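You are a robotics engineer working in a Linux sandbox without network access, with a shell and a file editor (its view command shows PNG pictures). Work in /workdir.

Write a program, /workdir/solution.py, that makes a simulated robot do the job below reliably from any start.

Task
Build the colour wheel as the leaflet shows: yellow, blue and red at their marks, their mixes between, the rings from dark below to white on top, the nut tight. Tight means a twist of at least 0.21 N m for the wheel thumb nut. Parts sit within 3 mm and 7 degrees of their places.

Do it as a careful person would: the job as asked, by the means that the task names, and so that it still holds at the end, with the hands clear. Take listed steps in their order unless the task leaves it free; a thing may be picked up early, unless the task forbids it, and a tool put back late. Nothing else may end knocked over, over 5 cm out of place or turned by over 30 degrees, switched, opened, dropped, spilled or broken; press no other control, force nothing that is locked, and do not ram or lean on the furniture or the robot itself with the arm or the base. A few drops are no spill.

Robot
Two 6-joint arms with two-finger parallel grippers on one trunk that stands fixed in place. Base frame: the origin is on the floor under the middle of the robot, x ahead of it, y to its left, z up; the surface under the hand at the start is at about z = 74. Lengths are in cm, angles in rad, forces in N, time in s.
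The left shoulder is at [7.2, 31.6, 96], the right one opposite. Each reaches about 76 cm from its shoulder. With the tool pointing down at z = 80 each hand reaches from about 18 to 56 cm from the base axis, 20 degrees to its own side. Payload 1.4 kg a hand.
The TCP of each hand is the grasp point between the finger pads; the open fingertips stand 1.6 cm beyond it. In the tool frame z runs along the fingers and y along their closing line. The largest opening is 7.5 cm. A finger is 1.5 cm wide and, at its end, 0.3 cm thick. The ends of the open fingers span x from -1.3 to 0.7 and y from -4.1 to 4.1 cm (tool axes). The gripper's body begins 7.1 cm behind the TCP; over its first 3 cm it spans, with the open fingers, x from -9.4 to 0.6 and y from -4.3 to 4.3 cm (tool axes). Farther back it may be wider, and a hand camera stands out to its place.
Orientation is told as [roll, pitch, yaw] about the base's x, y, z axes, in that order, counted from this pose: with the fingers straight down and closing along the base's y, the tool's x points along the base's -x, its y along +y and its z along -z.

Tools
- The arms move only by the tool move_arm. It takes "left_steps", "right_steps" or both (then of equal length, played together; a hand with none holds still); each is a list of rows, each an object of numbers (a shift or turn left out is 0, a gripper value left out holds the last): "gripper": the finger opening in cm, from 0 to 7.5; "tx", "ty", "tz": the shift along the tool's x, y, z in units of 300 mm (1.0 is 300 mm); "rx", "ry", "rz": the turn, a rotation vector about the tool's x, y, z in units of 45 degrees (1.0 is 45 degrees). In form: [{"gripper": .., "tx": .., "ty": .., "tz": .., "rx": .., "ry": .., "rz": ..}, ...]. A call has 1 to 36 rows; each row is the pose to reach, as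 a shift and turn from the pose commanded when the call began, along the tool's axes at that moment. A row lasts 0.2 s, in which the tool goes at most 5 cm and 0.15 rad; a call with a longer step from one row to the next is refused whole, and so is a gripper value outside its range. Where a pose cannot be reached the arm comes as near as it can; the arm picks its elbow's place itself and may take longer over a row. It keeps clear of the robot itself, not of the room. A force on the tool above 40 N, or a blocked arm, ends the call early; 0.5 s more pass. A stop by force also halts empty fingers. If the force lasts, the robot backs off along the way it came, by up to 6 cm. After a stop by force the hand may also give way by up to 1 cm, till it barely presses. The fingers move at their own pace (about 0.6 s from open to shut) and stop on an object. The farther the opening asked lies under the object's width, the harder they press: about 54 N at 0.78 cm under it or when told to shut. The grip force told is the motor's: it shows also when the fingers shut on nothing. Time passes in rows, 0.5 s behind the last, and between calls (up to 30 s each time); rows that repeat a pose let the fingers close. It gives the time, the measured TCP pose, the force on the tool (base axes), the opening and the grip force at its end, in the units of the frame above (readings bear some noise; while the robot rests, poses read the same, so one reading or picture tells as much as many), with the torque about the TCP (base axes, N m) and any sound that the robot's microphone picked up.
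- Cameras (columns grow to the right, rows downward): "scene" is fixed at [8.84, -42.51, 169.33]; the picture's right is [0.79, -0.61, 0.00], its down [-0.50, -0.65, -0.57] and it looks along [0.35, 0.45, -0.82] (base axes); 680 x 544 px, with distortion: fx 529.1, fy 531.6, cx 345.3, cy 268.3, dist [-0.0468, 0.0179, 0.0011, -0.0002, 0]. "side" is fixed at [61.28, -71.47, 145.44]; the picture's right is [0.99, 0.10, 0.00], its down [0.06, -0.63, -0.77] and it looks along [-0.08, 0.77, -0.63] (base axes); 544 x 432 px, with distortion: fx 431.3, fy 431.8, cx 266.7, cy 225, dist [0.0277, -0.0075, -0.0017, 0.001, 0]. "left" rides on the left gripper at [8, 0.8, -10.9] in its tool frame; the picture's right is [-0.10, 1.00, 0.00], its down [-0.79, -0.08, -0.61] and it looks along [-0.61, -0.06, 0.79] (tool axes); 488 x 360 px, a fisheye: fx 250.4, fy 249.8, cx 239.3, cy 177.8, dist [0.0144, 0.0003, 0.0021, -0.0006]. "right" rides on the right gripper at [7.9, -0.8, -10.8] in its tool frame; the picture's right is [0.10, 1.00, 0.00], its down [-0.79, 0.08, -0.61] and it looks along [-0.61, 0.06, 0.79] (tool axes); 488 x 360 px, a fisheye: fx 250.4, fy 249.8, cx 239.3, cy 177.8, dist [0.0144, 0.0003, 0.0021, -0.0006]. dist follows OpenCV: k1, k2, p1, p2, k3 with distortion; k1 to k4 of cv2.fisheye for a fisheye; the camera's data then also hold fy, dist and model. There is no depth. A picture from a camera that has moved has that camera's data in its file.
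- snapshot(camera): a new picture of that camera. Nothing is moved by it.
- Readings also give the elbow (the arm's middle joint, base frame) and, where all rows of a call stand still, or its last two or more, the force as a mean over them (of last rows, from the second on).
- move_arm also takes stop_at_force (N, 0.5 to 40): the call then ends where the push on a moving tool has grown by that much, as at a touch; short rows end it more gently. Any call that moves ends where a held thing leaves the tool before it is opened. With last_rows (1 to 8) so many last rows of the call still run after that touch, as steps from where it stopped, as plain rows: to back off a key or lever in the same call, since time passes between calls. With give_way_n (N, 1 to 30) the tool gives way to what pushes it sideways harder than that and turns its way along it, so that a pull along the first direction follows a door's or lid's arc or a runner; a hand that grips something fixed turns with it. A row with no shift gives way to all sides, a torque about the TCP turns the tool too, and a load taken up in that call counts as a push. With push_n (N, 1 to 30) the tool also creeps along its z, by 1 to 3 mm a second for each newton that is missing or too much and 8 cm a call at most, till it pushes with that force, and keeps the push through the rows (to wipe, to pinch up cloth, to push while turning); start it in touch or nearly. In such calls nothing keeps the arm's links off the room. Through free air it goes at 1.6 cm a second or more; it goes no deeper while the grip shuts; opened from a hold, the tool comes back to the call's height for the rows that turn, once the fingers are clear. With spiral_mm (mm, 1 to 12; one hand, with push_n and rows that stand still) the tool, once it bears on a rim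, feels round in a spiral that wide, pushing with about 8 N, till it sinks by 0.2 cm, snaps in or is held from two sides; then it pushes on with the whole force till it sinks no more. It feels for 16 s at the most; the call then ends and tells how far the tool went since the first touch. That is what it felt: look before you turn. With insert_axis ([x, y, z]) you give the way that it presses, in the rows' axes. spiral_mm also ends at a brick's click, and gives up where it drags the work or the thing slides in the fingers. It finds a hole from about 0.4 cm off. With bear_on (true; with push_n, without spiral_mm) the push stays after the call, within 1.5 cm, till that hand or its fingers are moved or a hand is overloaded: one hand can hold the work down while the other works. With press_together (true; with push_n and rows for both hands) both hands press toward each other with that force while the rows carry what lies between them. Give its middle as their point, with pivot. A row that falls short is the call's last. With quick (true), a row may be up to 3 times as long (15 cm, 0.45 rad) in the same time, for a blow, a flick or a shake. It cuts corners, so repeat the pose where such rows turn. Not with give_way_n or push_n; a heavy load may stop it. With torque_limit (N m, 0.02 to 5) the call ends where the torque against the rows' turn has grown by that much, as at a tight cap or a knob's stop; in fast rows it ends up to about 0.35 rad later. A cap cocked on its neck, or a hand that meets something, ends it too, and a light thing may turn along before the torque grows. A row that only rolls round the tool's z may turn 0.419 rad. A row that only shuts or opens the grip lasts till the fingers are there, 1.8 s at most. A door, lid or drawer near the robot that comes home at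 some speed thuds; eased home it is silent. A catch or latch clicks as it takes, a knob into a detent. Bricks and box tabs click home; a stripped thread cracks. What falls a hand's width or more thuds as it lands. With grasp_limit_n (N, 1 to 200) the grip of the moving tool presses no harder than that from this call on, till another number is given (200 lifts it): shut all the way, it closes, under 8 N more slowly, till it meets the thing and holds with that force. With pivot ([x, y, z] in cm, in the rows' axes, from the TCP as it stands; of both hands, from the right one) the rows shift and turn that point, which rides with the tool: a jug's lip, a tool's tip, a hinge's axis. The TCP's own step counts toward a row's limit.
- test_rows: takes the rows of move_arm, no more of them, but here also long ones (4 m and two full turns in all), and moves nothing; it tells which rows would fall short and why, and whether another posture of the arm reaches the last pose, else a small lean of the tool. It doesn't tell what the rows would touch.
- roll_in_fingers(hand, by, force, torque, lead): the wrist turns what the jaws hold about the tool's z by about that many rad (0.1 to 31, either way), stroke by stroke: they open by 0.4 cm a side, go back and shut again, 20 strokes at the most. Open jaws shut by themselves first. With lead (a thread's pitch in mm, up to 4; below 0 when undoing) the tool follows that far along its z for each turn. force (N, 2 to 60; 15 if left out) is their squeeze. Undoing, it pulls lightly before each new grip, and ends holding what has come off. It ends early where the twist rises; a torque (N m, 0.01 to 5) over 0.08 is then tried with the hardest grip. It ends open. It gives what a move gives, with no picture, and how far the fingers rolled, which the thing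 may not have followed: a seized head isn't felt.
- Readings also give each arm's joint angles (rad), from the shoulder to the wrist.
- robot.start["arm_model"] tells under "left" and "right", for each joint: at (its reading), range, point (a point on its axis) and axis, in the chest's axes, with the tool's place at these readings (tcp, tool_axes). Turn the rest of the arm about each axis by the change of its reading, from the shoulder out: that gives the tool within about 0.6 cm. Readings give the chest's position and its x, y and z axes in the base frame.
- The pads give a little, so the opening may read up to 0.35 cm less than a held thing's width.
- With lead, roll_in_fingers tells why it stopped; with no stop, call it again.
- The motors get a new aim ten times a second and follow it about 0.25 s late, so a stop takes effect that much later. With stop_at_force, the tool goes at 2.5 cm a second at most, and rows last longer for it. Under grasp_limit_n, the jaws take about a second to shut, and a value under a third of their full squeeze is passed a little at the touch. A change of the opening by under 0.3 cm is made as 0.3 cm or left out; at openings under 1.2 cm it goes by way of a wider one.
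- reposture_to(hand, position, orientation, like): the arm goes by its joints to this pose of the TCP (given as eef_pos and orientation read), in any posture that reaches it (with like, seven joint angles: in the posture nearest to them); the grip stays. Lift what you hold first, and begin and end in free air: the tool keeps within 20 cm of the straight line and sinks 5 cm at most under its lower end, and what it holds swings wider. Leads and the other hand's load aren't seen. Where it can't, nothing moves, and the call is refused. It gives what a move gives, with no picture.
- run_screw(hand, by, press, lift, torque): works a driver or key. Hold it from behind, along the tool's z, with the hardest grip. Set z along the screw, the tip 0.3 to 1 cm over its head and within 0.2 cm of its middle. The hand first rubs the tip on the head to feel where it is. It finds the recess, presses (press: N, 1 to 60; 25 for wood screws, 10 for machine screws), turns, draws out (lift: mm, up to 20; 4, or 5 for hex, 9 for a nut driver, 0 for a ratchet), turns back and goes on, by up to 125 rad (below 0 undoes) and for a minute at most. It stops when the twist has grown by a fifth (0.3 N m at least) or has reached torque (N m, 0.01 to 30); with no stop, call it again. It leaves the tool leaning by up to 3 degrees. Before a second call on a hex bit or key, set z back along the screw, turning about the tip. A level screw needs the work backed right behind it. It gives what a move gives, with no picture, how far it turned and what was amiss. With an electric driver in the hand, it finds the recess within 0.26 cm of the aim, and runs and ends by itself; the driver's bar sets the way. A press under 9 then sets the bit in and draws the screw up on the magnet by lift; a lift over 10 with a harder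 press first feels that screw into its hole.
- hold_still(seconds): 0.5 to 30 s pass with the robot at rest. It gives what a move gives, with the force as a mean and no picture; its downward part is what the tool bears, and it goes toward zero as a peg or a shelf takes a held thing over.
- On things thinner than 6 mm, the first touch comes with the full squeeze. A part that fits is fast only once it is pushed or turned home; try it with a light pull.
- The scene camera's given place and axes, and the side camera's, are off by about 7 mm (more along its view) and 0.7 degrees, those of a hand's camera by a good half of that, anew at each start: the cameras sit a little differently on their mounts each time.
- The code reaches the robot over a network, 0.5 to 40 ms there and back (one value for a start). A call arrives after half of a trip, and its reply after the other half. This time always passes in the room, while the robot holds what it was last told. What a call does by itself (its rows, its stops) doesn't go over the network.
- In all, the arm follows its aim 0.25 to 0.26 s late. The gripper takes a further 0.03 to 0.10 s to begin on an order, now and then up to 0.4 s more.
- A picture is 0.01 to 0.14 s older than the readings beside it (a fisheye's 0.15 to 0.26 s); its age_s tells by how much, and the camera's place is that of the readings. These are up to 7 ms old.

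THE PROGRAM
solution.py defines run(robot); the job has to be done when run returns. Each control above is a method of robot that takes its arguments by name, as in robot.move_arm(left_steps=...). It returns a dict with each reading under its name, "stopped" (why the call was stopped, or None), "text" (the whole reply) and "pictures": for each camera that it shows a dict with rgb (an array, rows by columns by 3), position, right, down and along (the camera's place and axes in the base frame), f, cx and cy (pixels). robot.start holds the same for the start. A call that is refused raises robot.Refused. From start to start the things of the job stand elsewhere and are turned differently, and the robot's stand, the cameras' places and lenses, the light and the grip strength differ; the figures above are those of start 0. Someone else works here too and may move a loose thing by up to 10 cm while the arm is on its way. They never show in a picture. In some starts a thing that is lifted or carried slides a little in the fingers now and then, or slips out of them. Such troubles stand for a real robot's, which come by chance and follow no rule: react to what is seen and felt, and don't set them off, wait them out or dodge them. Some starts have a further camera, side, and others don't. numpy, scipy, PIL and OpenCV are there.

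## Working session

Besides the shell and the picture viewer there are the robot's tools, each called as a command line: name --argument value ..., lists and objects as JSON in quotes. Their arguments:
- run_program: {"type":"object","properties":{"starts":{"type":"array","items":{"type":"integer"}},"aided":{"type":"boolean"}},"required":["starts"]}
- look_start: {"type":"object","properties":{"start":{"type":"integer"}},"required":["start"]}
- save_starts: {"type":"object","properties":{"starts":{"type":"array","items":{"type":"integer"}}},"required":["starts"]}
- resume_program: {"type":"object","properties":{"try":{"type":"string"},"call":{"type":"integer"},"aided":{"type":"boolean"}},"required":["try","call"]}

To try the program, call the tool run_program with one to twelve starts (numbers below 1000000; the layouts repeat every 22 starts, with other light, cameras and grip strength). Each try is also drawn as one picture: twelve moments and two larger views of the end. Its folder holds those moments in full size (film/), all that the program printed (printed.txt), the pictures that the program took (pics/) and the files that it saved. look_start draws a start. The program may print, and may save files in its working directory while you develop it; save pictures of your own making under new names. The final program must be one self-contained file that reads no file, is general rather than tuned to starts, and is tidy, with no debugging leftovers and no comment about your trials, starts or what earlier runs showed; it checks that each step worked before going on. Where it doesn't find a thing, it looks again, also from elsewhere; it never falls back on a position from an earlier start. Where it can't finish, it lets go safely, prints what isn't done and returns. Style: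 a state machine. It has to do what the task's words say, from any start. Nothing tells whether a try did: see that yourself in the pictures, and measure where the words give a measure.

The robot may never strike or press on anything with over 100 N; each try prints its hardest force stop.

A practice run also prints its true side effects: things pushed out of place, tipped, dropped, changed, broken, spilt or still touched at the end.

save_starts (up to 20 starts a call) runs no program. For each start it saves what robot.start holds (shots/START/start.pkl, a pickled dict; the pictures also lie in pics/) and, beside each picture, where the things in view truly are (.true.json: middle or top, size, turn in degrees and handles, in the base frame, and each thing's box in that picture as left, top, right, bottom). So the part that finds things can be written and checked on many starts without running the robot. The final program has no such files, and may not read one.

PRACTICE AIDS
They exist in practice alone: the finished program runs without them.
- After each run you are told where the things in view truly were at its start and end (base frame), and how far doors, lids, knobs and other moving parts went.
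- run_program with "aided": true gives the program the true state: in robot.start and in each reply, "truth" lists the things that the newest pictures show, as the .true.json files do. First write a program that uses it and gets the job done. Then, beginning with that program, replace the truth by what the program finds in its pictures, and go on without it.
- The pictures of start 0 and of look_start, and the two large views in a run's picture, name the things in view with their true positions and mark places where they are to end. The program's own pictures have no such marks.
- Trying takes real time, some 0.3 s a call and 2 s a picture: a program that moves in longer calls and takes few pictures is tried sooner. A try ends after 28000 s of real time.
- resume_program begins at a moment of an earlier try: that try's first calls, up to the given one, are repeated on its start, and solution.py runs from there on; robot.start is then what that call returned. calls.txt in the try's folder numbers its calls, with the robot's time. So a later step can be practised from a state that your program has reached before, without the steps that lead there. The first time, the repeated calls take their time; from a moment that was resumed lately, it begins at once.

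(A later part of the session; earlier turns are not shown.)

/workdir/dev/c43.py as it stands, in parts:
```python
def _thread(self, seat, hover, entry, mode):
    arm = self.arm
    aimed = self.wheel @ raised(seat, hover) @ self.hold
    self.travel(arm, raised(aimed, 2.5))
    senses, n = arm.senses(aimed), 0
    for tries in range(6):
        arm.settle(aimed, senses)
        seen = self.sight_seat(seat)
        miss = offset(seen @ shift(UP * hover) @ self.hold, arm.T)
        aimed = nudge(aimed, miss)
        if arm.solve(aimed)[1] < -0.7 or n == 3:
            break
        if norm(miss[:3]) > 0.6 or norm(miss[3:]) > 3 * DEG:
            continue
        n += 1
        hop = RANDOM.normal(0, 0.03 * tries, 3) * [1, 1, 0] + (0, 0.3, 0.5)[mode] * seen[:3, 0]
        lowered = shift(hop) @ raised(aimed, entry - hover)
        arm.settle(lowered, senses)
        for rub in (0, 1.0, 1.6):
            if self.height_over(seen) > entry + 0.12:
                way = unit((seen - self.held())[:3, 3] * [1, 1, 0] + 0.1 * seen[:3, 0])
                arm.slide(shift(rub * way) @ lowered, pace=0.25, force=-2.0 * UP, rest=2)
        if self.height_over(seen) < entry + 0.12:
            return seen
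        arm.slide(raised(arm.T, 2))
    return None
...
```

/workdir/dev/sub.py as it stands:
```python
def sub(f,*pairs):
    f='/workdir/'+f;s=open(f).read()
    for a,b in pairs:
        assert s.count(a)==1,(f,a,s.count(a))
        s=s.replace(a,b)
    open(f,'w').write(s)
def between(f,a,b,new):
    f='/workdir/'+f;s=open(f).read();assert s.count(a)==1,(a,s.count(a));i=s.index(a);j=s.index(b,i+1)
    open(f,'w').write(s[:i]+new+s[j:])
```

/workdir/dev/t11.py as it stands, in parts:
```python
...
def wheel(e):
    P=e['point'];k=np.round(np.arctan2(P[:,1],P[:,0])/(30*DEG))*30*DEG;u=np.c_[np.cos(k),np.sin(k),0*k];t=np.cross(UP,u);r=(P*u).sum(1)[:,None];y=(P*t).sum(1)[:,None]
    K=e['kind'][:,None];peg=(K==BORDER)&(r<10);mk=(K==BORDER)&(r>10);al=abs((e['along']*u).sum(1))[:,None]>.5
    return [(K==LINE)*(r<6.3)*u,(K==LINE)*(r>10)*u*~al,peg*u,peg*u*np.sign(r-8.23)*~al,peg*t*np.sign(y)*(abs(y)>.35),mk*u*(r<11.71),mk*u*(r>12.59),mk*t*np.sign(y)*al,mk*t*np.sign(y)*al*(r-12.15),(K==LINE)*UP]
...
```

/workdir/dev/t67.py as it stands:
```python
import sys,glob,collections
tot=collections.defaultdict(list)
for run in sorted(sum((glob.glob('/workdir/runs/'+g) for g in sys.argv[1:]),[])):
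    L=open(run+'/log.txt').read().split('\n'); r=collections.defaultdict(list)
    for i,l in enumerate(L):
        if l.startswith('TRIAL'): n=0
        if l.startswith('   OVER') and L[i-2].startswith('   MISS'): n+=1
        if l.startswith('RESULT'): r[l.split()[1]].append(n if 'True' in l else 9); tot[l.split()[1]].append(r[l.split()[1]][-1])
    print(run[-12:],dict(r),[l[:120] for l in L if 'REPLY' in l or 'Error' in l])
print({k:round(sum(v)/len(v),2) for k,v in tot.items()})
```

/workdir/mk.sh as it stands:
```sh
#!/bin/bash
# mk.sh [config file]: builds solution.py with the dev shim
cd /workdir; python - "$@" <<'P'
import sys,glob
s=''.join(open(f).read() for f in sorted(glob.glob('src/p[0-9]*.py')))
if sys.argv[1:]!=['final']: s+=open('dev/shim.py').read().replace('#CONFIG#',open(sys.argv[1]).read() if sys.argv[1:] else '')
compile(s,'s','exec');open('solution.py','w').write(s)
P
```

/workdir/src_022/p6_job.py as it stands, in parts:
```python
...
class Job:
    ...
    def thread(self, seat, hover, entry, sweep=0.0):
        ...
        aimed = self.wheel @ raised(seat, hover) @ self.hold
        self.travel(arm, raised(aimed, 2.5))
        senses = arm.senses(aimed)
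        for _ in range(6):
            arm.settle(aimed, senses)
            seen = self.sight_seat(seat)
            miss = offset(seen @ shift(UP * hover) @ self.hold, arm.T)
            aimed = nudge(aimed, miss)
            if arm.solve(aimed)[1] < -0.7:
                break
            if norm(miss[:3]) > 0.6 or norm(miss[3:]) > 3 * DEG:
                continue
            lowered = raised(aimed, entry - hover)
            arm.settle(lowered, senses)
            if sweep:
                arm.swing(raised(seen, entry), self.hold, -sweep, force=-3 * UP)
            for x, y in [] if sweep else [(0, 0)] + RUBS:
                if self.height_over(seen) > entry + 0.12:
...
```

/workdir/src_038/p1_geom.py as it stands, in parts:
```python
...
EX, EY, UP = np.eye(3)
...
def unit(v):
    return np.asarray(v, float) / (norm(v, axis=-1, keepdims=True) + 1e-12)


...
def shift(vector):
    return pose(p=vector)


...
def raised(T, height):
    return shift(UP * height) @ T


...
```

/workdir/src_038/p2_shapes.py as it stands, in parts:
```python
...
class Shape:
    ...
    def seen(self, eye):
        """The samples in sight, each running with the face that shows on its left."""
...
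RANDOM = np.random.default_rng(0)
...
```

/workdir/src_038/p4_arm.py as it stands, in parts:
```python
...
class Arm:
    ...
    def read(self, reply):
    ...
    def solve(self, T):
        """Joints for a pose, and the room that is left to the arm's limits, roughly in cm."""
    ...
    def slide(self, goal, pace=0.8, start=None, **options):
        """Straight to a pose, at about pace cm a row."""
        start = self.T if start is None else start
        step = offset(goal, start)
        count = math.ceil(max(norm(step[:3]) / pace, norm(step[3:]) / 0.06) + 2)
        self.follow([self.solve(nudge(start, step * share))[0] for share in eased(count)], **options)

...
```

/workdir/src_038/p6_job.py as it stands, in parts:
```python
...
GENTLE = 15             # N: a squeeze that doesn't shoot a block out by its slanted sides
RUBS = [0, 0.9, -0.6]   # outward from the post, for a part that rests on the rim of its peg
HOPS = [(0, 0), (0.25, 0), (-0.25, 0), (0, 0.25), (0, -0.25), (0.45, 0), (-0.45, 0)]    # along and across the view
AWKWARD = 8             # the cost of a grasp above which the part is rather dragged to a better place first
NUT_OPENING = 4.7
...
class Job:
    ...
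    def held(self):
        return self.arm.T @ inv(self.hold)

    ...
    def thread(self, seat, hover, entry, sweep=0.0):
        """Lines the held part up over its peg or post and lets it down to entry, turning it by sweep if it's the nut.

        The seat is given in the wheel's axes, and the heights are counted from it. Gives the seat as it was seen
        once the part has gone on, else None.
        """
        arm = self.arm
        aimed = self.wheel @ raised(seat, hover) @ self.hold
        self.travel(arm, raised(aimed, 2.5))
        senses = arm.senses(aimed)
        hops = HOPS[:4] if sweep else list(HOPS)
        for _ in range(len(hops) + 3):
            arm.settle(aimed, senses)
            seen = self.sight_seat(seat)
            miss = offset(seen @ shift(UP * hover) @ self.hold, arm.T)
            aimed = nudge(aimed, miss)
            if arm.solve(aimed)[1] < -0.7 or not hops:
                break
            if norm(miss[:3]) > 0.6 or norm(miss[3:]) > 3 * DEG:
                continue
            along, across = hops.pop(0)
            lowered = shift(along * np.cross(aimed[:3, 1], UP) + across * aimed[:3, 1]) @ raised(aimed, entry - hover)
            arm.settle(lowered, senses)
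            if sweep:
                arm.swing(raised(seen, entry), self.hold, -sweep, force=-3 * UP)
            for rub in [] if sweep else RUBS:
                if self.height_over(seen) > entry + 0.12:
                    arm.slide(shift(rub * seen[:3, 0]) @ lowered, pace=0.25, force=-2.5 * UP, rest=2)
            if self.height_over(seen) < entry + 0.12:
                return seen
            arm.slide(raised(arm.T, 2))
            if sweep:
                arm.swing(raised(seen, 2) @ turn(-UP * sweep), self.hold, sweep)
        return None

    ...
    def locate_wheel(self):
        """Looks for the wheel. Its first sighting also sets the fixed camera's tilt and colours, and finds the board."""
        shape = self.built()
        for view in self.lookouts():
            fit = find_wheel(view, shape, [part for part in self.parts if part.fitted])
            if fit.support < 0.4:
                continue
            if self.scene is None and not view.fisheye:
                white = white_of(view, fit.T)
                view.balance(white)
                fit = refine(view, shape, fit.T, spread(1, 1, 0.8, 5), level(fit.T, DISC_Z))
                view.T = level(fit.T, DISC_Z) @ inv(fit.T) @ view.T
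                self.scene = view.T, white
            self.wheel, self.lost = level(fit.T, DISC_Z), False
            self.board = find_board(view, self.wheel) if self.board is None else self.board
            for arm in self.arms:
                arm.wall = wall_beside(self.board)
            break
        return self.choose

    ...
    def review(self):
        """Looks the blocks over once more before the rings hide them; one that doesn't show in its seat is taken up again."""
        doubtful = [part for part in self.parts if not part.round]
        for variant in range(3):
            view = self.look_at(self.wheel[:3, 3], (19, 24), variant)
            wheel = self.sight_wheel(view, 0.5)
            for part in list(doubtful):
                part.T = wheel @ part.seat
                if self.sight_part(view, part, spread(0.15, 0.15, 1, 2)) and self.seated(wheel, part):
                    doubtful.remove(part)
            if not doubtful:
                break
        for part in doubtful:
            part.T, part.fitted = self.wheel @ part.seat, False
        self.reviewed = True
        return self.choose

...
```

```bash
cd /workdir; python dev/t67.py '043_*'; grep -E "TRIAL|OVER|RESULT" runs/043_*/log.txt | cut -c1-70 | head -120
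```

```text
/043_start50 {'0': [1, 1, 1, 1, 1, 1], '1': [1, 1, 1, 1, 1, 2], '2': [1, 1, 9, 1, 1, 2]} []
{'0': 1.0, '1': 1.17, '2': 2.5}
TRIAL 0
   OVER [-0.07  0.08  0.81  0.06 -0.11  0.39]
RESULT 0 True
TRIAL 1
   OVER [ 0.47 -0.    1.25 -0.09 -0.04 -0.23]
   OVER [ 0.37 -0.06  1.25 -0.08 -0.04 -0.09]
   OVER [-0.04  0.11  0.48 -0.9  -1.68 -0.35]
RESULT 1 True
TRIAL 2
   OVER [ 0.63  0.04  1.25  0.07  0.05 -0.33]
   OVER [ 0.63  0.01  1.21  0.02 -0.01 -0.15]
   OVER [ 0.69  0.05  1.2  -0.28 -1.49 -0.5 ]
   OVER [ 0.04  0.17  0.39 -0.27 -1.38 -0.55]
RESULT 2 True
TRIAL 0
   OVER [ 0.21  0.15  0.84 -0.17 -0.13 -0.17]
RESULT 0 True
TRIAL 1
   OVER [ 0.39 -0.09  1.25 -0.05 -0.13 -0.  ]
   OVER [ 0.25 -0.19  1.25 -0.05 -0.13  0.18]
   OVER [ 0.1   0.21  1.03 -1.29 -0.83  0.  ]
   OVER [ 0.02  0.23  0.38  3.31  0.63 -0.29]
RESULT 1 True
TRIAL 2
   OVER [ 0.48  0.02  1.33 -0.15 -0.46  0.13]
   OVER [ 0.51  0.04  1.28 -0.21 -0.34 -0.19]
   OVER [ 0.26  0.33  1.22  0.28 -0.79 -0.21]
   OVER [-0.07  0.11  0.44  2.11  0.36 -0.45]
RESULT 2 True
TRIAL 0
   OVER [-0.06 -0.03  1.67  0.33  0.14 -0.09]
   OVER [-0.05 -0.07  1.6   0.29  0.11 -0.09]
   OVER [ 0.48  0.26  1.22 -0.1   0.67 -0.04]
   OVER [-0.06  0.14  0.58  1.68 -2.   -0.75]
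RESULT 0 True
TRIAL 1
   OVER [ 0.32  0.02  1.33 -0.11  0.02 -0.16]
   OVER [ 0.36 -0.04  1.28 -0.21 -0.06 -0.03]
   OVER [ 0.3  -0.02  1.24 -0.94 -1.55 -0.03]
   OVER [ 0.    0.1   0.29 -1.27 -1.88 -0.33]
RESULT 1 True
TRIAL 2
   OVER [ 0.39  0.04  1.31 -0.13 -0.02  0.1 ]
   OVER [ 0.37  0.05  1.21 -0.13 -0.02  0.1 ]
   OVER [ 0.21  0.13  1.26  0.11 -1.25 -0.08]
   OVER [-0.04  0.13  1.08  2.01 -0.11 -0.62]
   OVER [ 0.6   0.02  1.32 -0.12  0.   -0.05]
   OVER [ 0.63 -0.01  1.23 -0.22 -0.08  0.09]
   OVER [ 0.46 -0.    1.33 -0.33 -1.34 -0.04]
   OVER [-0.12  0.16  1.1  -0.38 -1.2   0.09]
   OVER [ 0.67  0.01  1.2  -0.06 -0.02 -0.19]
   OVER [ 0.67  0.01  1.2  -0.06 -0.02 -0.19]
   OVER [ 0.55  0.09  1.3  -0.47 -1.35 -0.19]
   OVER [ 0.41  0.1   1.28 -0.4  -1.26 -0.47]
RESULT 2 False
TRIAL 0
   OVER [-0.02 -0.16  1.52 -0.07 -0.01 -0.06]
   OVER [ 0.   -0.14  1.52 -0.07 -0.01 -0.09]
   OVER [ 0.16  0.13  0.43 -0.64 -0.36  0.25]
RESULT 0 True
TRIAL 1
   OVER [ 0.41  0.03  1.31 -0.05  0.22 -0.29]
   OVER [ 0.41  0.03  1.31 -0.05  0.22 -0.29]
   OVER [ 0.34  0.06  1.29 -0.35 -1.35 -0.48]
   OVER [-0.04  0.21  0.3  -0.02 -1.55 -0.69]
RESULT 1 True
TRIAL 2
   OVER [ 0.45 -0.06  1.35  0.13  0.15  0.16]
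   OVER [ 0.35 -0.15  1.31  0.09  0.12  0.33]
   OVER [ 0.35 -0.05  1.34 -1.34 -1.29 -0.09]
   OVER [ 0.04  0.06  0.32 -0.92 -2.51 -0.12]
RESULT 2 True
TRIAL 0
   OVER [ 0.1   0.09  0.87  0.1  -0.12 -0.18]
RESULT 0 True
TRIAL 1
   OVER [ 0.33 -0.13  1.31 -0.21 -0.12  0.09]
   OVER [ 0.21 -0.21  1.31 -0.21 -0.11  0.14]
   OVER [ 0.05  0.08  1.04 -1.58 -0.96 -0.09]
   OVER [-0.01 -0.02  0.38  2.84  1.99 -0.49]
RESULT 1 True
TRIAL 2
   OVER [ 0.42 -0.03  1.37 -0.08  0.17  0.16]
   OVER [ 0.42 -0.07  1.28 -0.17  0.1   0.19]
   OVER [ 0.33 -0.01  1.28 -1.01 -1.33  0.12]
   OVER [ 0.05  0.11  0.56 -1.12 -1.4  -0.34]
RESULT 2 True
TRIAL 0
   OVER [ 0.02  0.16  0.96  0.2  -0.41  0.07]
RESULT 0 True
TRIAL 1
   OVER [ 0.44  0.06  1.31  0.15 -0.02 -0.18]
   OVER [ 0.44  0.06  1.31  0.15 -0.02 -0.18]
   OVER [ 0.31  0.03  1.29  0.32 -1.38 -0.54]
   OVER [-0.11  0.15  1.16 -0.07 -1.55 -0.53]
   OVER [ 0.41  0.08  1.25 -0.35  0.09 -0.23]
   OVER [ 0.36  0.05  1.25 -0.35  0.09 -0.17]
   OVER [ 0.08  0.09  0.34 -0.06 -1.26  0.01]
RESULT 1 True
TRIAL 2
   OVER [ 0.63  0.03  1.25  0.03 -0.24  0.01]
   OVER [ 0.6   0.07  1.24  0.13 -0.18  0.01]
   OVER [ 0.51  0.03  1.27  0.02 -1.55 -0.29]
   OVER [-0.1   0.25  1.19  0.2  -1.3  -0.17]
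   OVER [ 0.41  0.04  1.3   0.14  0.43 -0.08]
   OVER [ 0.38  0.09  1.3   0.23  0.49 -0.08]
   OVER [ 0.02  0.13  0.32  0.6  -0.78 -0.13]
RESULT 2 True
```

```bash
cd /workdir && python - <<'P'
exec(open('/workdir/dev/sub.py').read())
sub('src/p6_job.py',
('''RUBS = [0, 0.9, -0.6]   # outward from the post, for a part that rests on the rim of its peg
HOPS = [(0, 0), (0.25, 0), (-0.25, 0), (0, 0.25), (0, -0.25), (0.45, 0), (-0.45, 0)]    # along and across the view
''','''RUBS = [0, 1, 1.6, 0]   # how far a part that rests on a rim is urged toward its seat, try by try
'''),
('''        The seat is given in the wheel's axes, and the heights are counted from it. Gives the seat as it was seen
        once the part has gone on, else None.
''','''        The seat is given in the wheel's axes, and the heights are counted from it. Gives the seat as it was seen
        once the part has gone on, else None. Later tries scatter a little, and in every other one a block comes down
        farther out, where the gap between its neighbours is wider.
'''),
('''        hops = HOPS[:4] if sweep else list(HOPS)
        for _ in range(len(hops) + 3):
''','''        for tries in range(8):
'''),
('''            if arm.solve(aimed)[1] < -0.7 or not hops:
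''','''            if arm.solve(aimed)[1] < -0.7:
'''),
('''            along, across = hops.pop(0)
            lowered = shift(along * np.cross(aimed[:3, 1], UP) + across * aimed[:3, 1]) @ raised(aimed, entry - hover)
''','''            hop = RANDOM.normal(0, 0.03 * tries, 3) + 0.3 * (tries % 2 and not self.part.round) * seen[:3, 0]
            lowered = shift(hop * [1, 1, 0]) @ raised(aimed, entry - hover)
'''),
('''                    arm.slide(shift(rub * seen[:3, 0]) @ lowered, pace=0.25, force=-2.5 * UP, rest=2)
''','''                    way = unit((seen - self.held())[:3, 3] * [1, 1, 0] + 0.1 * seen[:3, 0])
                    arm.slide(shift(rub * way) @ lowered, pace=0.25, force=-2.5 * UP, rest=2)
'''),
('''        """Looks for the wheel. Its first sighting also sets the fixed camera's tilt and colours, and finds the board."""
''','''        """Looks for the wheel; its first sighting also gives the board, and the fixed camera's tilt and colours."""
'''),
('''        """Looks the blocks over once more before the rings hide them; one that doesn't show in its seat is taken up again."""
''','''        """Looks the blocks over before the rings hide them; one that doesn't show in its seat is taken up again."""
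'''))
P
awk 'length>120{print FILENAME": "FNR": "$0}' src/*.py; grep -B14 -A12 "out of reach" runs/040_start14/log.txt | cut -c1-200; grep -B16 -A40 "left the tool" runs/040_start5/log.txt | cut -c1-170
```

```text
   OVER [ 0.08 -0.26  1.43 -0.17 -0.22 -0.08]
  c241 r n3 at [47.89  4.18 80.27] miss [ 0.12 -0.23  0.04 -0.31 -0.19 -0.48] F [-0.  -0.  -2.5] op4.52 tw0.01
   OVER [ 0.03 -0.36  1.41 -0.55 -0.21 -0.39]
  c242 r n7 at [47.59  4.43 78.92] miss [-0.64 -0.68 -1.31 -2.13  1.34 -0.3 ] F [-0.  -0.  -2.5] op4.52 tw0.14
   OVER [ 0.03  0.02  0.06 -0.29  2.15 -0.2 ]
  c243 r n3 at [47.6   4.34 79.33] miss [ 0.01 -0.09  0.67  0.3   0.19 -0.18] F [-0. -0. -2.] op4.52 tw0.01
  c244 r n1 at [47.65  4.36 79.4 ] miss [ 0.04  0.02  0.07  0.   -0.16  0.01] op4.52 tw-0.02
  c245 grip (5.22,) op5.23 0.1
  c246 r n7 at [46.58  3.5  81.26] miss [-0.79 -0.65 -1.56 -2.2   2.45  0.1 ] op5.23 tw0.06
S check orange c246 t660 a5 
   #85 orange 0.90/59 [-0.14 -0.29 -0.6   0.7  -1.9   0.89] 
   #86 wheel 0.74/313 [-0.09 -0.33  0.1  -0.33  0.08 -0.02] 
S choose orange c247 t660 a5 
S inspect violet c247 t660 a1 
  REPLY move_arm None ['right hand out of reach, approached as far as the arm can: row 25 (row 25: joint 4 at its end (1 is at the shoulder); short by 1.0 cm and 0.052 rad)']
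  c248 r n44 at [ 50.9  -25.45  97.42] miss [ 27.9   25.55  -2.58 -14.24  14.99 125.47] op7.49 tw0.02
S recover violet c248 t665 a2 
  c249 r n1 at [ 50.81 -25.45  97.38] miss [-0.1   0.   -0.04  0.3   0.11 -0.57] op7.49 tw0.01
  c250 grip (8.99,) op7.49 0.2
  c251 r n7 at [ 54.91 -24.58 100.85] miss [  4.61   0.99  -0.16   2.84 -11.79  -0.16] op7.49 tw-0.03
S choose violet c251 t671 a2 
S inspect violet c251 t671 a3 
  RESYNC right
  c253 r n29 at [ 23.17 -50.95  99.82] miss [ 0.17  0.05 -0.18  0.08 -0.12 -0.11] op7.49 tw0.02
  RESYNC left
  c255 l n19 at [65.72 31.74 88.8 ] miss [-0.09 -0.09  0.36  0.01 -0.15  0.04] op7.49 tw-0.01
   #87 violet 0.98/74 [-0.4  -0.06 -0.09  0.16 -0.36  0.19] tilt0
   #277 wheel 0.59/321 [ 0.19 -0.14  0.14 -0.09  0.04 -0.02] 
S choose white c775 t2027 a1 
S inspect nut c775 t2027 a1 
  c776 l n23 at [ 27.83  43.89 100.09] miss [-0.17 -0.11  0.09 -0.13  0.03 -0.3 ] op7.45 tw0.00
  c777 r n19 at [ 50.49 -20.2   88.39] miss [-0.08 -0.08  0.07  0.42  0.13 -0.5 ] op7.49 tw0.07
   #278 nut 0.86/47 [  0.08   0.11  -0.13  -0.09   0.38 -14.82] tilt0
S decide nut c778 t2039 a1 
S pick nut c778 t2039 a1 right cost2.4 lean25 finalTrue op5.0 directTrue at[ 51.91 -19.75  75.9 ] tilt0
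  c779 r n7 at [ 51.57 -19.73  81.13] miss [-0.01  0.09 -0.06 -0.01  0.19 -0.03] op5.00 tw0.03
   #279 nut 0.79/45 [ 0.1   0.12  0.06 -0.69  2.22 -0.93] 
  c781 r n11 at [ 51.63 -19.75  77.46] miss [-0.06 -0.05  0.02  0.2   0.34 -0.23] op5.00 tw0.04
  c782 grip (0, 200) op3.02 52.1
  c783 r n6 at [ 51.34 -19.82  79.75] miss [-0.29 -0.03 -0.71 -0.3   1.03 -0.16] op3.02 tw0.01
   #280 nut 0.91/33 [ 0.03  0.02 -0.06  0.21  1.3  -0.05] 
S carry nut c784 t2050 a1 
S fit_nut nut c784 t2050 a1 
  REPLY move_arm stopped in row 14 (right hand): the held thing left the tool; the commanded pose is now the measured one []
  c785 r n21 at [50.66 -3.83 86.6 ] miss [  5.81 -10.09  -5.15  -3.98   1.08 -35.96] op0.00 tw0.01
S recover nut c785 t2054 a2 
  c787 r n1 at [50.66 -3.83 86.6 ] miss [0. 0. 0. 0. 0. 0.] op0.00 tw0.01
  c788 grip (1.5,) op1.51 0.1
  c789 r n7 at [50.72 -3.71 90.74] miss [ 0.06  0.12  0.15  0.07 -0.23  0.15] op1.51 tw-0.01
S choose nut c789 t2062 a2 
S survey nut c789 t2062 a3 
  RESYNC right
  c791 r n26 at [ 23.   -50.97 100.05] miss [-0.    0.03  0.05 -0.15  0.13 -0.1 ] op7.49 tw0.03
   found {'nut': [52.0, -8.0]}
S choose nut c792 t2069 a3 
S inspect nut c792 t2069 a4 
  c793 r n23 at [51.26 -8.24 88.22] miss [-0.03  0.28  0.01  0.52  0.14  0.08] op7.49 tw0.02
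   #281 nut 0.71/39 [ 0.08  0.1  -0.05  0.29  0.21 -8.65] tilt0
S decide nut c794 t2076 a4 
S pick nut c794 t2076 a4 right cost2.4 lean25 finalTrue op5.0 directTrue at[52.53 -7.87 75.9 ] tilt0
  c795 r n7 at [52.14 -8.05 80.97] miss [-0.07 -0.06 -0.22 -0.15  0.29 -0.24] op5.00 tw0.01
   #282 nut 0.76/43 [ 0.13  0.03 -0.06 -0.39  1.98 -0.98] 
  c797 r n11 at [52.24 -7.79 77.6 ] miss [-0.1   0.17  0.28 -0.03 -0.21 -0.06] op5.00 tw0.05
  c798 r n3 at [52.03 -7.91 76.96] miss [-0.31  0.04 -0.08 -0.37  0.46 -0.16] op5.00 tw0.03
  c799 grip (0, 200) op3.02 52.3
  c800 r n6 at [51.74 -8.17 79.  ] miss [-0.33 -0.28 -0.97 -0.7   1.33 -0.05] op3.02 tw0.02
   #283 nut 0.77/29 [-0.05  0.02 -0.08 -0.05  0.84  0.05] 
S carry nut c801 t2089 a4 
S fit_nut nut c801 t2089 a4 
  c802 r n22 at [44.96  5.83 91.2 ] miss [ 0.07 -0.17 -0.12 -0.3   0.27 -0.11] op3.02 tw0.00
  c803 r n11 at [44.84  5.88 88.23] miss [-0.06 -0.12 -0.59 -0.47  0.51 -0.22] op3.02 tw0.06
   #284 nut 0.89/29 [ 0.01 -0.   -0.02  0.02  0.14  0.02] 
   #285 wheel 0.70/390 [-0.07 -0.04  0.11  0.09 -0.03  0.19] 
   MISS [-0.08 -0.05  0.01  0.21  0.84 -0.43]
  c805 r n12 at [44.55  5.89 88.42] miss [-0.32 -0.2  -1.08 -1.23  1.16 -0.08] op3.02 tw0.00
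   #286 nut 0.92/29 [ 0.01 -0.   -0.01 -0.    0.05  0.03] 
   #287 wheel 0.70/388 [-0.01 -0.02  0.12  0.01 -0.02 -0.  ] 
   MISS [-0.19  0.21  0.21  0.33  0.93  0.12]
  c807 r n12 at [44.82  6.06 88.25] miss [-0.3  -0.11 -0.65 -0.89  1.2  -0.01] op3.02 tw0.01
  c808 r n22 at [44.34  6.7  87.47] miss [ 0.25  0.02 -0.34 -0.45 -0.6   0.59] F [-0. -0. -3.] op3.02 tw0.05
   OVER [   0.11   -0.24   -0.73   -0.67   -0.56 -109.41]
  c809 r n1 at [44.35  6.73 87.46] miss [ 0.02  0.02 -0.01 -0.01  0.01 -0.02] op3.02 tw0.02
  c810 grip (4.52,) op4.54 0.0
  c811 r n6 at [44.32  6.81 90.62] miss [-0.04  0.07  0.15  0.07 -0.07  0.01] op4.54 tw0.04
```

```bash
cd /workdir && ./mk.sh && cp -r src src_044
```

```text
(no output)
```

run_program --starts '[12,26,31,37,38,23,22,30]'

```text
start 12: the program ran to its end; ended at 2329 s after 969 calls; force stops 0; side effects: none; picture: runs/044_start12/film.png
truly, at the start (base frame, cm): wheel base middle [54.0, 16.0, 80.8], turned -90.0 degrees; yellow colour block middle [37.2, 54.4, 75.5], turned 88.0 degrees; lime colour block middle [38.3, -29.2, 74.9], turned 122.0 degrees; green colour block middle [42.1, 38.2, 76.1], turned 3.0 degrees; teal colour block middle [36.8, -5.6, 74.9], turned 77.0 degrees; blue colour block middle [53.6, 54.3, 76.1], turned -62.0 degrees; indigo colour block middle [34.6, -13.4, 74.9], turned 144.0 degrees; violet colour block middle [69.3, 46.2, 76.1], turned -107.0 degrees; magenta colour block middle [68.3, -28.8, 75.6], turned 97.0 degrees; red colour block middle [44.6, -3.8, 76.1], turned -74.0 degrees; vermilion colour block middle [70.4, 58.3, 76.1], turned -140.0 degrees; orange colour block middle [65.6, -13.9, 76.1], turned 154.0 degrees; amber colour block middle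 [52.9, 44.1, 76.1], turned 57.0 degrees; black tone ring middle [63.4, -5.4, 76.0], turned -52.0 degrees; umber tone ring middle [53.0, 36.0, 76.0], turned -90.0 degrees; ochre tone ring middle [52.5, -25.4, 76.0], turned -10.0 degrees
truly, at the end (base frame, cm): wheel base middle [50.1, 16.2, 80.8], turned -88.0 degrees; yellow colour block middle [58.9, 16.5, 77.9], turned -88.0 degrees; lime colour block middle [57.2, 12.3, 77.9], turned -118.0 degrees; green colour block middle [54.5, 8.9, 77.9], turned -148.0 degrees; teal colour block middle [50.3, 8.0, 77.9], turned -178.0 degrees; blue colour block middle [45.9, 8.4, 77.9], turned 152.0 degrees; indigo colour block middle [43.1, 11.8, 77.9], turned 122.0 degrees; violet colour block middle [41.6, 15.9, 77.9], turned 90.0 degrees; magenta colour block middle [42.9, 20.0, 77.9], turned 62.0 degrees; red colour block middle [45.4, 23.7, 77.9], turned 32.0 degrees; vermilion colour block middle [49.8, 24.3, 77.9], turned 2.0 degrees; orange colour block middle [54.0, 23.6, 77.9], turned -29.0 degrees; amber colour block middle [57.0, 20.4, 77.9], turned -58.0 degrees; black tone ring middle [50.1, 16.1, 77.8], turned -30.0 degrees; umber tone ring middle [50.1, 16.1, 79.4], turned -107.0 degrees; ochre tone ring middle [50.1, 16.2, 81.0], turned 28.0 degrees

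start 26: the program ran to its end; ended at 1814 s after 749 calls; force stops 0; side effects: none; picture: runs/044_start26/film.png
truly, at the start (base frame, cm): wheel base middle [54.4, 5.6, 80.8], turned -90.0 degrees; yellow colour block middle [54.1, 34.2, 76.1], turned -130.0 degrees; lime colour block middle [39.9, -36.4, 76.1], turned 135.0 degrees; green colour block middle [37.5, 28.5, 75.5], turned -118.0 degrees; teal colour block middle [53.3, -14.4, 76.1], turned -99.0 degrees; blue colour block middle [53.2, 47.3, 76.1], turned 24.0 degrees; indigo colour block middle [35.3, -27.4, 74.9], turned 66.0 degrees; violet colour block middle [62.8, 25.6, 76.1], turned -68.0 degrees; magenta colour block middle [69.7, -35.2, 76.1], turned -21.0 degrees; red colour block middle [41.2, -13.9, 76.1], turned -81.0 degrees; vermilion colour block middle [66.6, 36.6, 76.1], turned 77.0 degrees; orange colour block middle [64.5, -26.8, 76.1], turned -136.0 degrees; amber colour block middle [34.6, 42.6, 74.9], turned -109.0 degrees; black tone ring middle [62.1, -13.5, 76.0], turned 23.0 degrees; umber tone ring middle [53.5, 25.6, 76.0], turned -90.0 degrees; ochre tone ring middle [52.5, -36.4, 76.0], turned 42.0 degrees
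truly, at the end (base frame, cm): wheel base middle [53.4, 5.6, 80.8], turned -81.0 degrees; yellow colour block middle [62.2, 6.9, 77.9], turned -81.0 degrees; lime colour block middle [61.0, 2.6, 77.9], turned -111.0 degrees; green colour block middle [58.7, -1.0, 77.9], turned -142.0 degrees; teal colour block middle [54.6, -2.5, 77.9], turned -171.0 degrees; blue colour block middle [50.2, -2.6, 77.9], turned 158.0 degrees; indigo colour block middle [47.1, 0.5, 77.9], turned 129.0 degrees; violet colour block middle [45.1, 4.3, 77.9], turned 99.0 degrees; magenta colour block middle [45.9, 8.6, 77.9], turned 69.0 degrees; red colour block middle [47.9, 12.5, 77.9], turned 39.0 degrees; vermilion colour block middle [52.2, 13.7, 77.9], turned 9.0 degrees; orange colour block middle [56.6, 13.5, 77.9], turned -21.0 degrees; amber colour block middle [59.8, 10.7, 77.9], turned -52.0 degrees; black tone ring middle [53.4, 5.6, 77.8], turned 61.0 degrees; umber tone ring middle [53.4, 5.6, 79.4], turned -107.0 degrees; ochre tone ring middle [53.4, 5.6, 81.0], turned 97.0 degrees

start 31: the program ran to its end; ended at 2022 s after 820 calls; force stops 0; side effects: none; picture: runs/044_start31/film.png
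truly, at the start (base frame, cm): wheel base middle [54.0, 11.0, 80.8], turned -90.0 degrees; yellow colour block middle [35.2, 30.5, 74.9], turned 74.0 degrees; lime colour block middle [44.8, -31.9, 76.1], turned -15.0 degrees; green colour block middle [36.1, 42.1, 74.9], turned 23.0 degrees; teal colour block middle [33.9, -10.0, 74.9], turned -142.0 degrees; blue colour block middle [51.7, 41.4, 76.1], turned -89.0 degrees; indigo colour block middle [35.7, -18.4, 74.9], turned 117.0 degrees; violet colour block middle [61.7, 40.5, 76.1], turned -24.0 degrees; magenta colour block middle [70.6, -20.2, 76.1], turned -84.0 degrees; red colour block middle [43.9, -10.6, 76.1], turned -166.0 degrees; vermilion colour block middle [71.2, 43.5, 76.1], turned -101.0 degrees; orange colour block middle [68.4, -27.5, 76.1], turned 89.0 degrees; amber colour block middle [40.8, 53.3, 76.1], turned -156.0 degrees; black tone ring middle [62.0, -9.0, 76.0], turned -90.0 degrees; umber tone ring middle [53.0, 31.0, 76.0], turned -90.0 degrees; ochre tone ring middle [51.7, -31.8, 76.0], turned 177.0 degrees
truly, at the end (base frame, cm): wheel base middle [53.3, 11.1, 80.8], turned -80.0 degrees; yellow colour block middle [62.0, 12.7, 77.9], turned -79.0 degrees; lime colour block middle [61.0, 8.4, 77.9], turned -110.0 degrees; green colour block middle [58.8, 4.6, 77.9], turned -140.0 degrees; teal colour block middle [54.8, 3.1, 77.9], turned -170.0 degrees; blue colour block middle [50.3, 2.8, 77.9], turned 160.0 degrees; indigo colour block middle [47.1, 5.8, 77.9], turned 131.0 degrees; violet colour block middle [45.0, 9.6, 77.9], turned 100.0 degrees; magenta colour block middle [45.6, 13.8, 77.9], turned 70.0 degrees; red colour block middle [47.6, 17.9, 77.9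], turned 40.0 degrees; vermilion colour block middle [51.9, 19.1, 77.9], turned 10.0 degrees; orange colour block middle [56.2, 19.1, 77.9], turned -19.0 degrees; amber colour block middle [59.5, 16.4, 77.9], turned -50.0 degrees; black tone ring middle [53.4, 11.1, 77.8], turned -51.0 degrees; umber tone ring middle [53.4, 11.1, 79.4], turned -107.0 degrees; ochre tone ring middle [53.4, 11.1, 81.0], turned -132.0 degrees

start 37: the program ran to its end; ended at 1967 s after 795 calls; force stops 0; side effects: none; picture: runs/044_start37/film.png
truly, at the start (base frame, cm): wheel base middle [54.0, -4.0, 80.8], turned -90.0 degrees; yellow colour block middle [53.5, 24.6, 76.1], turned -130.0 degrees; lime colour block middle [45.6, -44.6, 76.1], turned 78.0 degrees; green colour block middle [35.8, 24.3, 74.9], turned -167.0 degrees; teal colour block middle [52.9, -24.0, 76.1], turned -99.0 degrees; blue colour block middle [45.1, 18.2, 76.1], turned 80.0 degrees; indigo colour block middle [35.4, -31.0, 74.9], turned 12.0 degrees; violet colour block middle [62.4, 23.5, 76.1], turned 135.0 degrees; magenta colour block middle [66.6, -38.9, 76.1], turned 16.0 degrees; red colour block middle [34.3, -22.9, 74.9], turned 129.0 degrees; vermilion colour block middle [70.7, 35.5, 76.1], turned -90.0 degrees; orange colour block middle [68.7, -24.5, 76.1], turned -75.0 degrees; amber colour block middle [40.7, 39.5, 76.0], turned -24.0 degrees; black tone ring middle [62.0, -24.0, 76.0], turned -90.0 degrees; umber tone ring middle [53.0, 16.0, 76.0], turned -90.0 degrees; ochre tone ring middle [52.4, -42.7, 76.0], turned -7.0 degrees
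truly, at the end (base frame, cm): wheel base middle [53.5, -3.9, 80.8], turned -96.0 degrees; yellow colour block middle [62.3, -4.8, 77.9], turned -97.0 degrees; lime colour block middle [60.1, -8.7, 77.9], turned -127.0 degrees; green colour block middle [57.0, -11.6, 77.9], turned -156.0 degrees; teal colour block middle [52.6, -12.0, 77.9], turned 174.0 degrees; blue colour block middle [48.3, -11.0, 77.9], turned 144.0 degrees; indigo colour block middle [46.1, -7.2, 77.9], turned 114.0 degrees; violet colour block middle [45.1, -3.0, 77.9], turned 84.0 degrees; magenta colour block middle [47.0, 1.0, 77.9], turned 54.0 degrees; red colour block middle [49.9, 4.2, 77.9], turned 24.0 degrees; vermilion colour block middle [54.4, 4.2, 77.9], turned -6.0 degrees; orange colour block middle [58.6, 3.0, 77.9], turned -36.0 degrees; amber colour block middle [61.0, -0.6, 77.9], turned -67.0 degrees; black tone ring middle [53.5, -3.9, 77.8], turned -55.0 degrees; umber tone ring middle [53.5, -3.8, 79.4], turned -124.0 degrees; ochre tone ring middle [53.5, -3.9, 81.0], turned 43.0 degrees

start 38: the program ran to its end; ended at 2112 s after 835 calls; force stops 0; side effects: none; picture: runs/044_start38/film.png
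truly, at the start (base frame, cm): wheel base middle [54.0, -4.0, 80.8], turned -90.0 degrees; yellow colour block middle [53.5, 24.6, 76.1], turned -130.0 degrees; lime colour block middle [54.5, -48.6, 75.6], turned 175.0 degrees; green colour block middle [34.5, 18.6, 74.9], turned 105.0 degrees; teal colour block middle [53.5, -22.2, 76.1], turned -82.0 degrees; blue colour block middle [51.2, 35.2, 76.1], turned -64.0 degrees; indigo colour block middle [45.8, -52.0, 74.9], turned 51.0 degrees; violet colour block middle [68.3, 14.8, 76.1], turned -35.0 degrees; magenta colour block middle [64.1, -34.7, 76.1], turned 81.0 degrees; red colour block middle [44.3, -27.7, 76.1], turned 117.0 degrees; vermilion colour block middle [71.1, 31.4, 76.1], turned 12.0 degrees; orange colour block middle [69.4, -22.3, 76.1], turned 96.0 degrees; amber colour block middle [36.1, 39.0, 74.9], turned -118.0 degrees; black tone ring middle [60.2, -21.8, 76.0], turned 174.0 degrees; umber tone ring middle [53.0, 16.0, 76.0], turned -90.0 degrees; ochre tone ring middle [53.0, -42.0, 76.0], turned -90.0 degrees
truly, at the end (base frame, cm): wheel base middle [54.2, -4.0, 80.8], turned -96.0 degrees; yellow colour block middle [62.9, -5.0, 77.9], turned -97.0 degrees; lime colour block middle [60.7, -8.9, 77.9], turned -127.0 degrees; green colour block middle [57.6, -11.9, 77.9], turned -157.0 degrees; teal colour block middle [53.2, -12.2, 77.9], turned 174.0 degrees; blue colour block middle [48.9, -11.2, 77.9], turned 143.0 degrees; indigo colour block middle [46.7, -7.3, 77.9], turned 113.0 degrees; violet colour block middle [45.7, -3.1, 77.9], turned 83.0 degrees; magenta colour block middle [47.6, 0.8, 77.9], turned 54.0 degrees; red colour block middle [50.6, 4.1, 77.9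], turned 24.0 degrees; vermilion colour block middle [55.1, 4.1, 77.9], turned -5.0 degrees; orange colour block middle [59.2, 2.8, 77.9], turned -36.0 degrees; amber colour block middle [61.6, -0.8, 77.9], turned -66.0 degrees; black tone ring middle [54.2, -4.1, 77.8], turned -170.0 degrees; umber tone ring middle [54.1, -4.0, 79.4], turned -123.0 degrees; ochre tone ring middle [54.2, -4.1, 81.0], turned -55.0 degrees

start 23: the program ran to its end; ended at 1517 s after 530 calls; force stops 0; side effects: none; picture: runs/044_start23/film.png
truly, at the start (base frame, cm): wheel base middle [54.0, 1.0, 80.8], turned -90.0 degrees; yellow colour block middle [53.5, 29.6, 76.1], turned -130.0 degrees; lime colour block middle [45.1, -30.2, 76.1], turned 57.0 degrees; green colour block middle [38.3, 18.7, 75.8], turned 171.0 degrees; teal colour block middle [52.9, -19.0, 76.1], turned -99.0 degrees; blue colour block middle [48.6, 43.6, 76.1], turned 93.0 degrees; indigo colour block middle [39.6, -44.8, 74.9], turned 72.0 degrees; violet colour block middle [66.6, 21.7, 76.1], turned -47.0 degrees; magenta colour block middle [69.7, -42.9, 75.9], turned -124.0 degrees; red colour block middle [38.7, -17.2, 75.8], turned -164.0 degrees; vermilion colour block middle [67.5, 32.5, 76.1], turned -86.0 degrees; orange colour block middle [60.7, -25.9, 76.1], turned -94.0 degrees; amber colour block middle [36.9, 30.0, 75.5], turned -47.0 degrees; black tone ring middle [62.0, -19.0, 76.0], turned -90.0 degrees; umber tone ring middle [53.0, 21.0, 76.0], turned -90.0 degrees; ochre tone ring middle [51.9, -45.3, 74.8], turned 55.0 degrees
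truly, at the end (base frame, cm): wheel base middle [44.4, 1.3, 80.8], turned -87.0 degrees; yellow colour block middle [53.2, 1.7, 77.9], turned -87.0 degrees; lime colour block middle [51.6, -2.4, 77.9], turned -118.0 degrees; green colour block middle [49.0, -5.9, 77.9], turned -147.0 degrees; teal colour block middle [44.8, -6.9, 77.9], turned -177.0 degrees; blue colour block middle [40.3, -6.6, 77.9], turned 153.0 degrees; indigo colour block middle [37.5, -3.2, 77.9], turned 123.0 degrees; violet colour block middle [35.9, 0.8, 77.9], turned 92.0 degrees; magenta colour block middle [37.1, 5.0, 77.9], turned 63.0 degrees; red colour block middle [39.5, 8.7, 77.9], turned 33.0 degrees; vermilion colour block middle [43.9, 9.4, 77.9], turned 3.0 degrees; orange colour block middle [48.2, 8.8, 77.9], turned -27.0 degrees; amber colour block middle [51.2, 5.7, 77.9], turned -56.0 degrees; black tone ring middle [44.3, 1.2, 77.8], turned -69.0 degrees; umber tone ring middle [44.5, 1.1, 85.6], turned -117.0 degrees; ochre tone ring middle [51.9, -45.3, 74.8], turned 55.0 degrees
Not done: these parts are not fitted: umber, ochre, sand, white, nut
Not done: the wheel is not back in its place.

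start 22: the program ran to its end; ended at 2089 s after 840 calls; force stops 0; side effects: none; picture: runs/044_start22/film.png
truly, at the start (base frame, cm): wheel base middle [54.0, 16.0, 80.8], turned -90.0 degrees; yellow colour block middle [54.2, 51.3, 76.1], turned 60.0 degrees; lime colour block middle [45.1, -10.4, 76.1], turned -123.0 degrees; green colour block middle [44.3, 36.1, 76.1], turned -56.0 degrees; teal colour block middle [34.7, -8.3, 74.9], turned -139.0 degrees; blue colour block middle [35.8, 33.6, 74.9], turned 66.0 degrees; indigo colour block middle [46.8, -31.4, 74.9], turned 123.0 degrees; violet colour block middle [62.5, 34.2, 76.1], turned -42.0 degrees; magenta colour block middle [70.1, -5.7, 76.1], turned -76.0 degrees; red colour block middle [49.7, -1.9, 76.1], turned 168.0 degrees; vermilion colour block middle [72.4, 49.9, 75.8], turned 81.0 degrees; orange colour block middle [66.8, -25.0, 76.1], turned 55.0 degrees; amber colour block middle [37.5, 56.7, 75.5], turned -34.0 degrees; black tone ring middle [62.0, -4.0, 76.0], turned -90.0 degrees; umber tone ring middle [53.0, 36.0, 76.0], turned -90.0 degrees; ochre tone ring middle [54.1, -18.8, 76.0], turned -171.0 degrees
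truly, at the end (base frame, cm): wheel base middle [53.6, 16.0, 80.8], turned -88.0 degrees; yellow colour block middle [62.4, 16.3, 77.9], turned -88.0 degrees; lime colour block middle [60.8, 12.1, 77.9], turned -118.0 degrees; green colour block middle [58.1, 8.8, 77.9], turned -148.0 degrees; teal colour block middle [53.9, 7.9, 77.9], turned -178.0 degrees; blue colour block middle [49.4, 8.2, 77.9], turned 152.0 degrees; indigo colour block middle [46.7, 11.7, 77.9], turned 122.0 degrees; violet colour block middle [45.1, 15.7, 77.9], turned 93.0 degrees; magenta colour block middle [46.4, 19.8, 77.9], turned 62.0 degrees; red colour block middle [48.9, 23.5, 77.9], turned 31.0 degrees; vermilion colour block middle [53.3, 24.1, 77.9], turned 2.0 degrees; orange colour block middle [57.6, 23.5, 77.9], turned -28.0 degrees; amber colour block middle [60.5, 20.3, 77.9], turned -58.0 degrees; black tone ring middle [53.6, 16.0, 77.8], turned -67.0 degrees; umber tone ring middle [53.6, 16.0, 79.4], turned -117.0 degrees; ochre tone ring middle [53.7, 16.0, 81.0], turned -142.0 degrees

start 30: the program ran to its end; ended at 1918 s after 783 calls; force stops 0; side effects: none; picture: runs/044_start30/film.png
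truly, at the start (base frame, cm): wheel base middle [54.0, 6.0, 80.8], turned -90.0 degrees; yellow colour block middle [44.3, 49.8, 75.9], turned 146.0 degrees; lime colour block middle [42.7, -25.5, 76.1], turned 118.0 degrees; green colour block middle [36.9, 39.3, 75.4], turned -2.0 degrees; teal colour block middle [52.9, -14.0, 76.1], turned -99.0 degrees; blue colour block middle [35.1, 31.4, 74.9], turned -117.0 degrees; indigo colour block middle [34.8, -25.6, 74.9], turned -156.0 degrees; violet colour block middle [72.6, 26.2, 75.8], turned -33.0 degrees; magenta colour block middle [69.1, -19.6, 76.1], turned 169.0 degrees; red colour block middle [44.6, -13.8, 76.1], turned -74.0 degrees; vermilion colour block middle [57.1, 37.6, 76.1], turned 14.0 degrees; orange colour block middle [70.4, -31.1, 76.1], turned 108.0 degrees; amber colour block middle [53.4, 51.4, 74.9], turned 80.0 degrees; black tone ring middle [62.0, -14.0, 76.0], turned -90.0 degrees; umber tone ring middle [53.0, 26.0, 76.0], turned -90.0 degrees; ochre tone ring middle [53.7, -35.0, 76.0], turned 143.0 degrees
truly, at the end (base frame, cm): wheel base middle [53.6, 6.1, 80.8], turned -86.0 degrees; yellow colour block middle [62.4, 6.8, 77.9], turned -86.0 degrees; lime colour block middle [60.9, 2.6, 77.9], turned -116.0 degrees; green colour block middle [58.4, -0.9, 77.9], turned -145.0 degrees; teal colour block middle [54.2, -2.0, 77.9], turned -176.0 degrees; blue colour block middle [49.7, -1.9, 77.9], turned 155.0 degrees; indigo colour block middle [46.8, 1.5, 77.9], turned 124.0 degrees; violet colour block middle [45.1, 5.4, 77.9], turned 94.0 degrees; magenta colour block middle [46.2, 9.7, 77.9], turned 64.0 degrees; red colour block middle [48.6, 13.4, 77.9], turned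 35.0 degrees; vermilion colour block middle [53.0, 14.2, 77.9], turned 5.0 degrees; orange colour block middle [57.3, 13.7, 77.9], turned -25.0 degrees; amber colour block middle [60.3, 10.7, 77.9], turned -55.0 degrees; black tone ring middle [53.6, 6.1, 77.8], turned -54.0 degrees; umber tone ring middle [53.6, 6.1, 79.4], turned -116.0 degrees; ochre tone ring middle [53.6, 6.1, 81.0], turned -158.0 degrees
```

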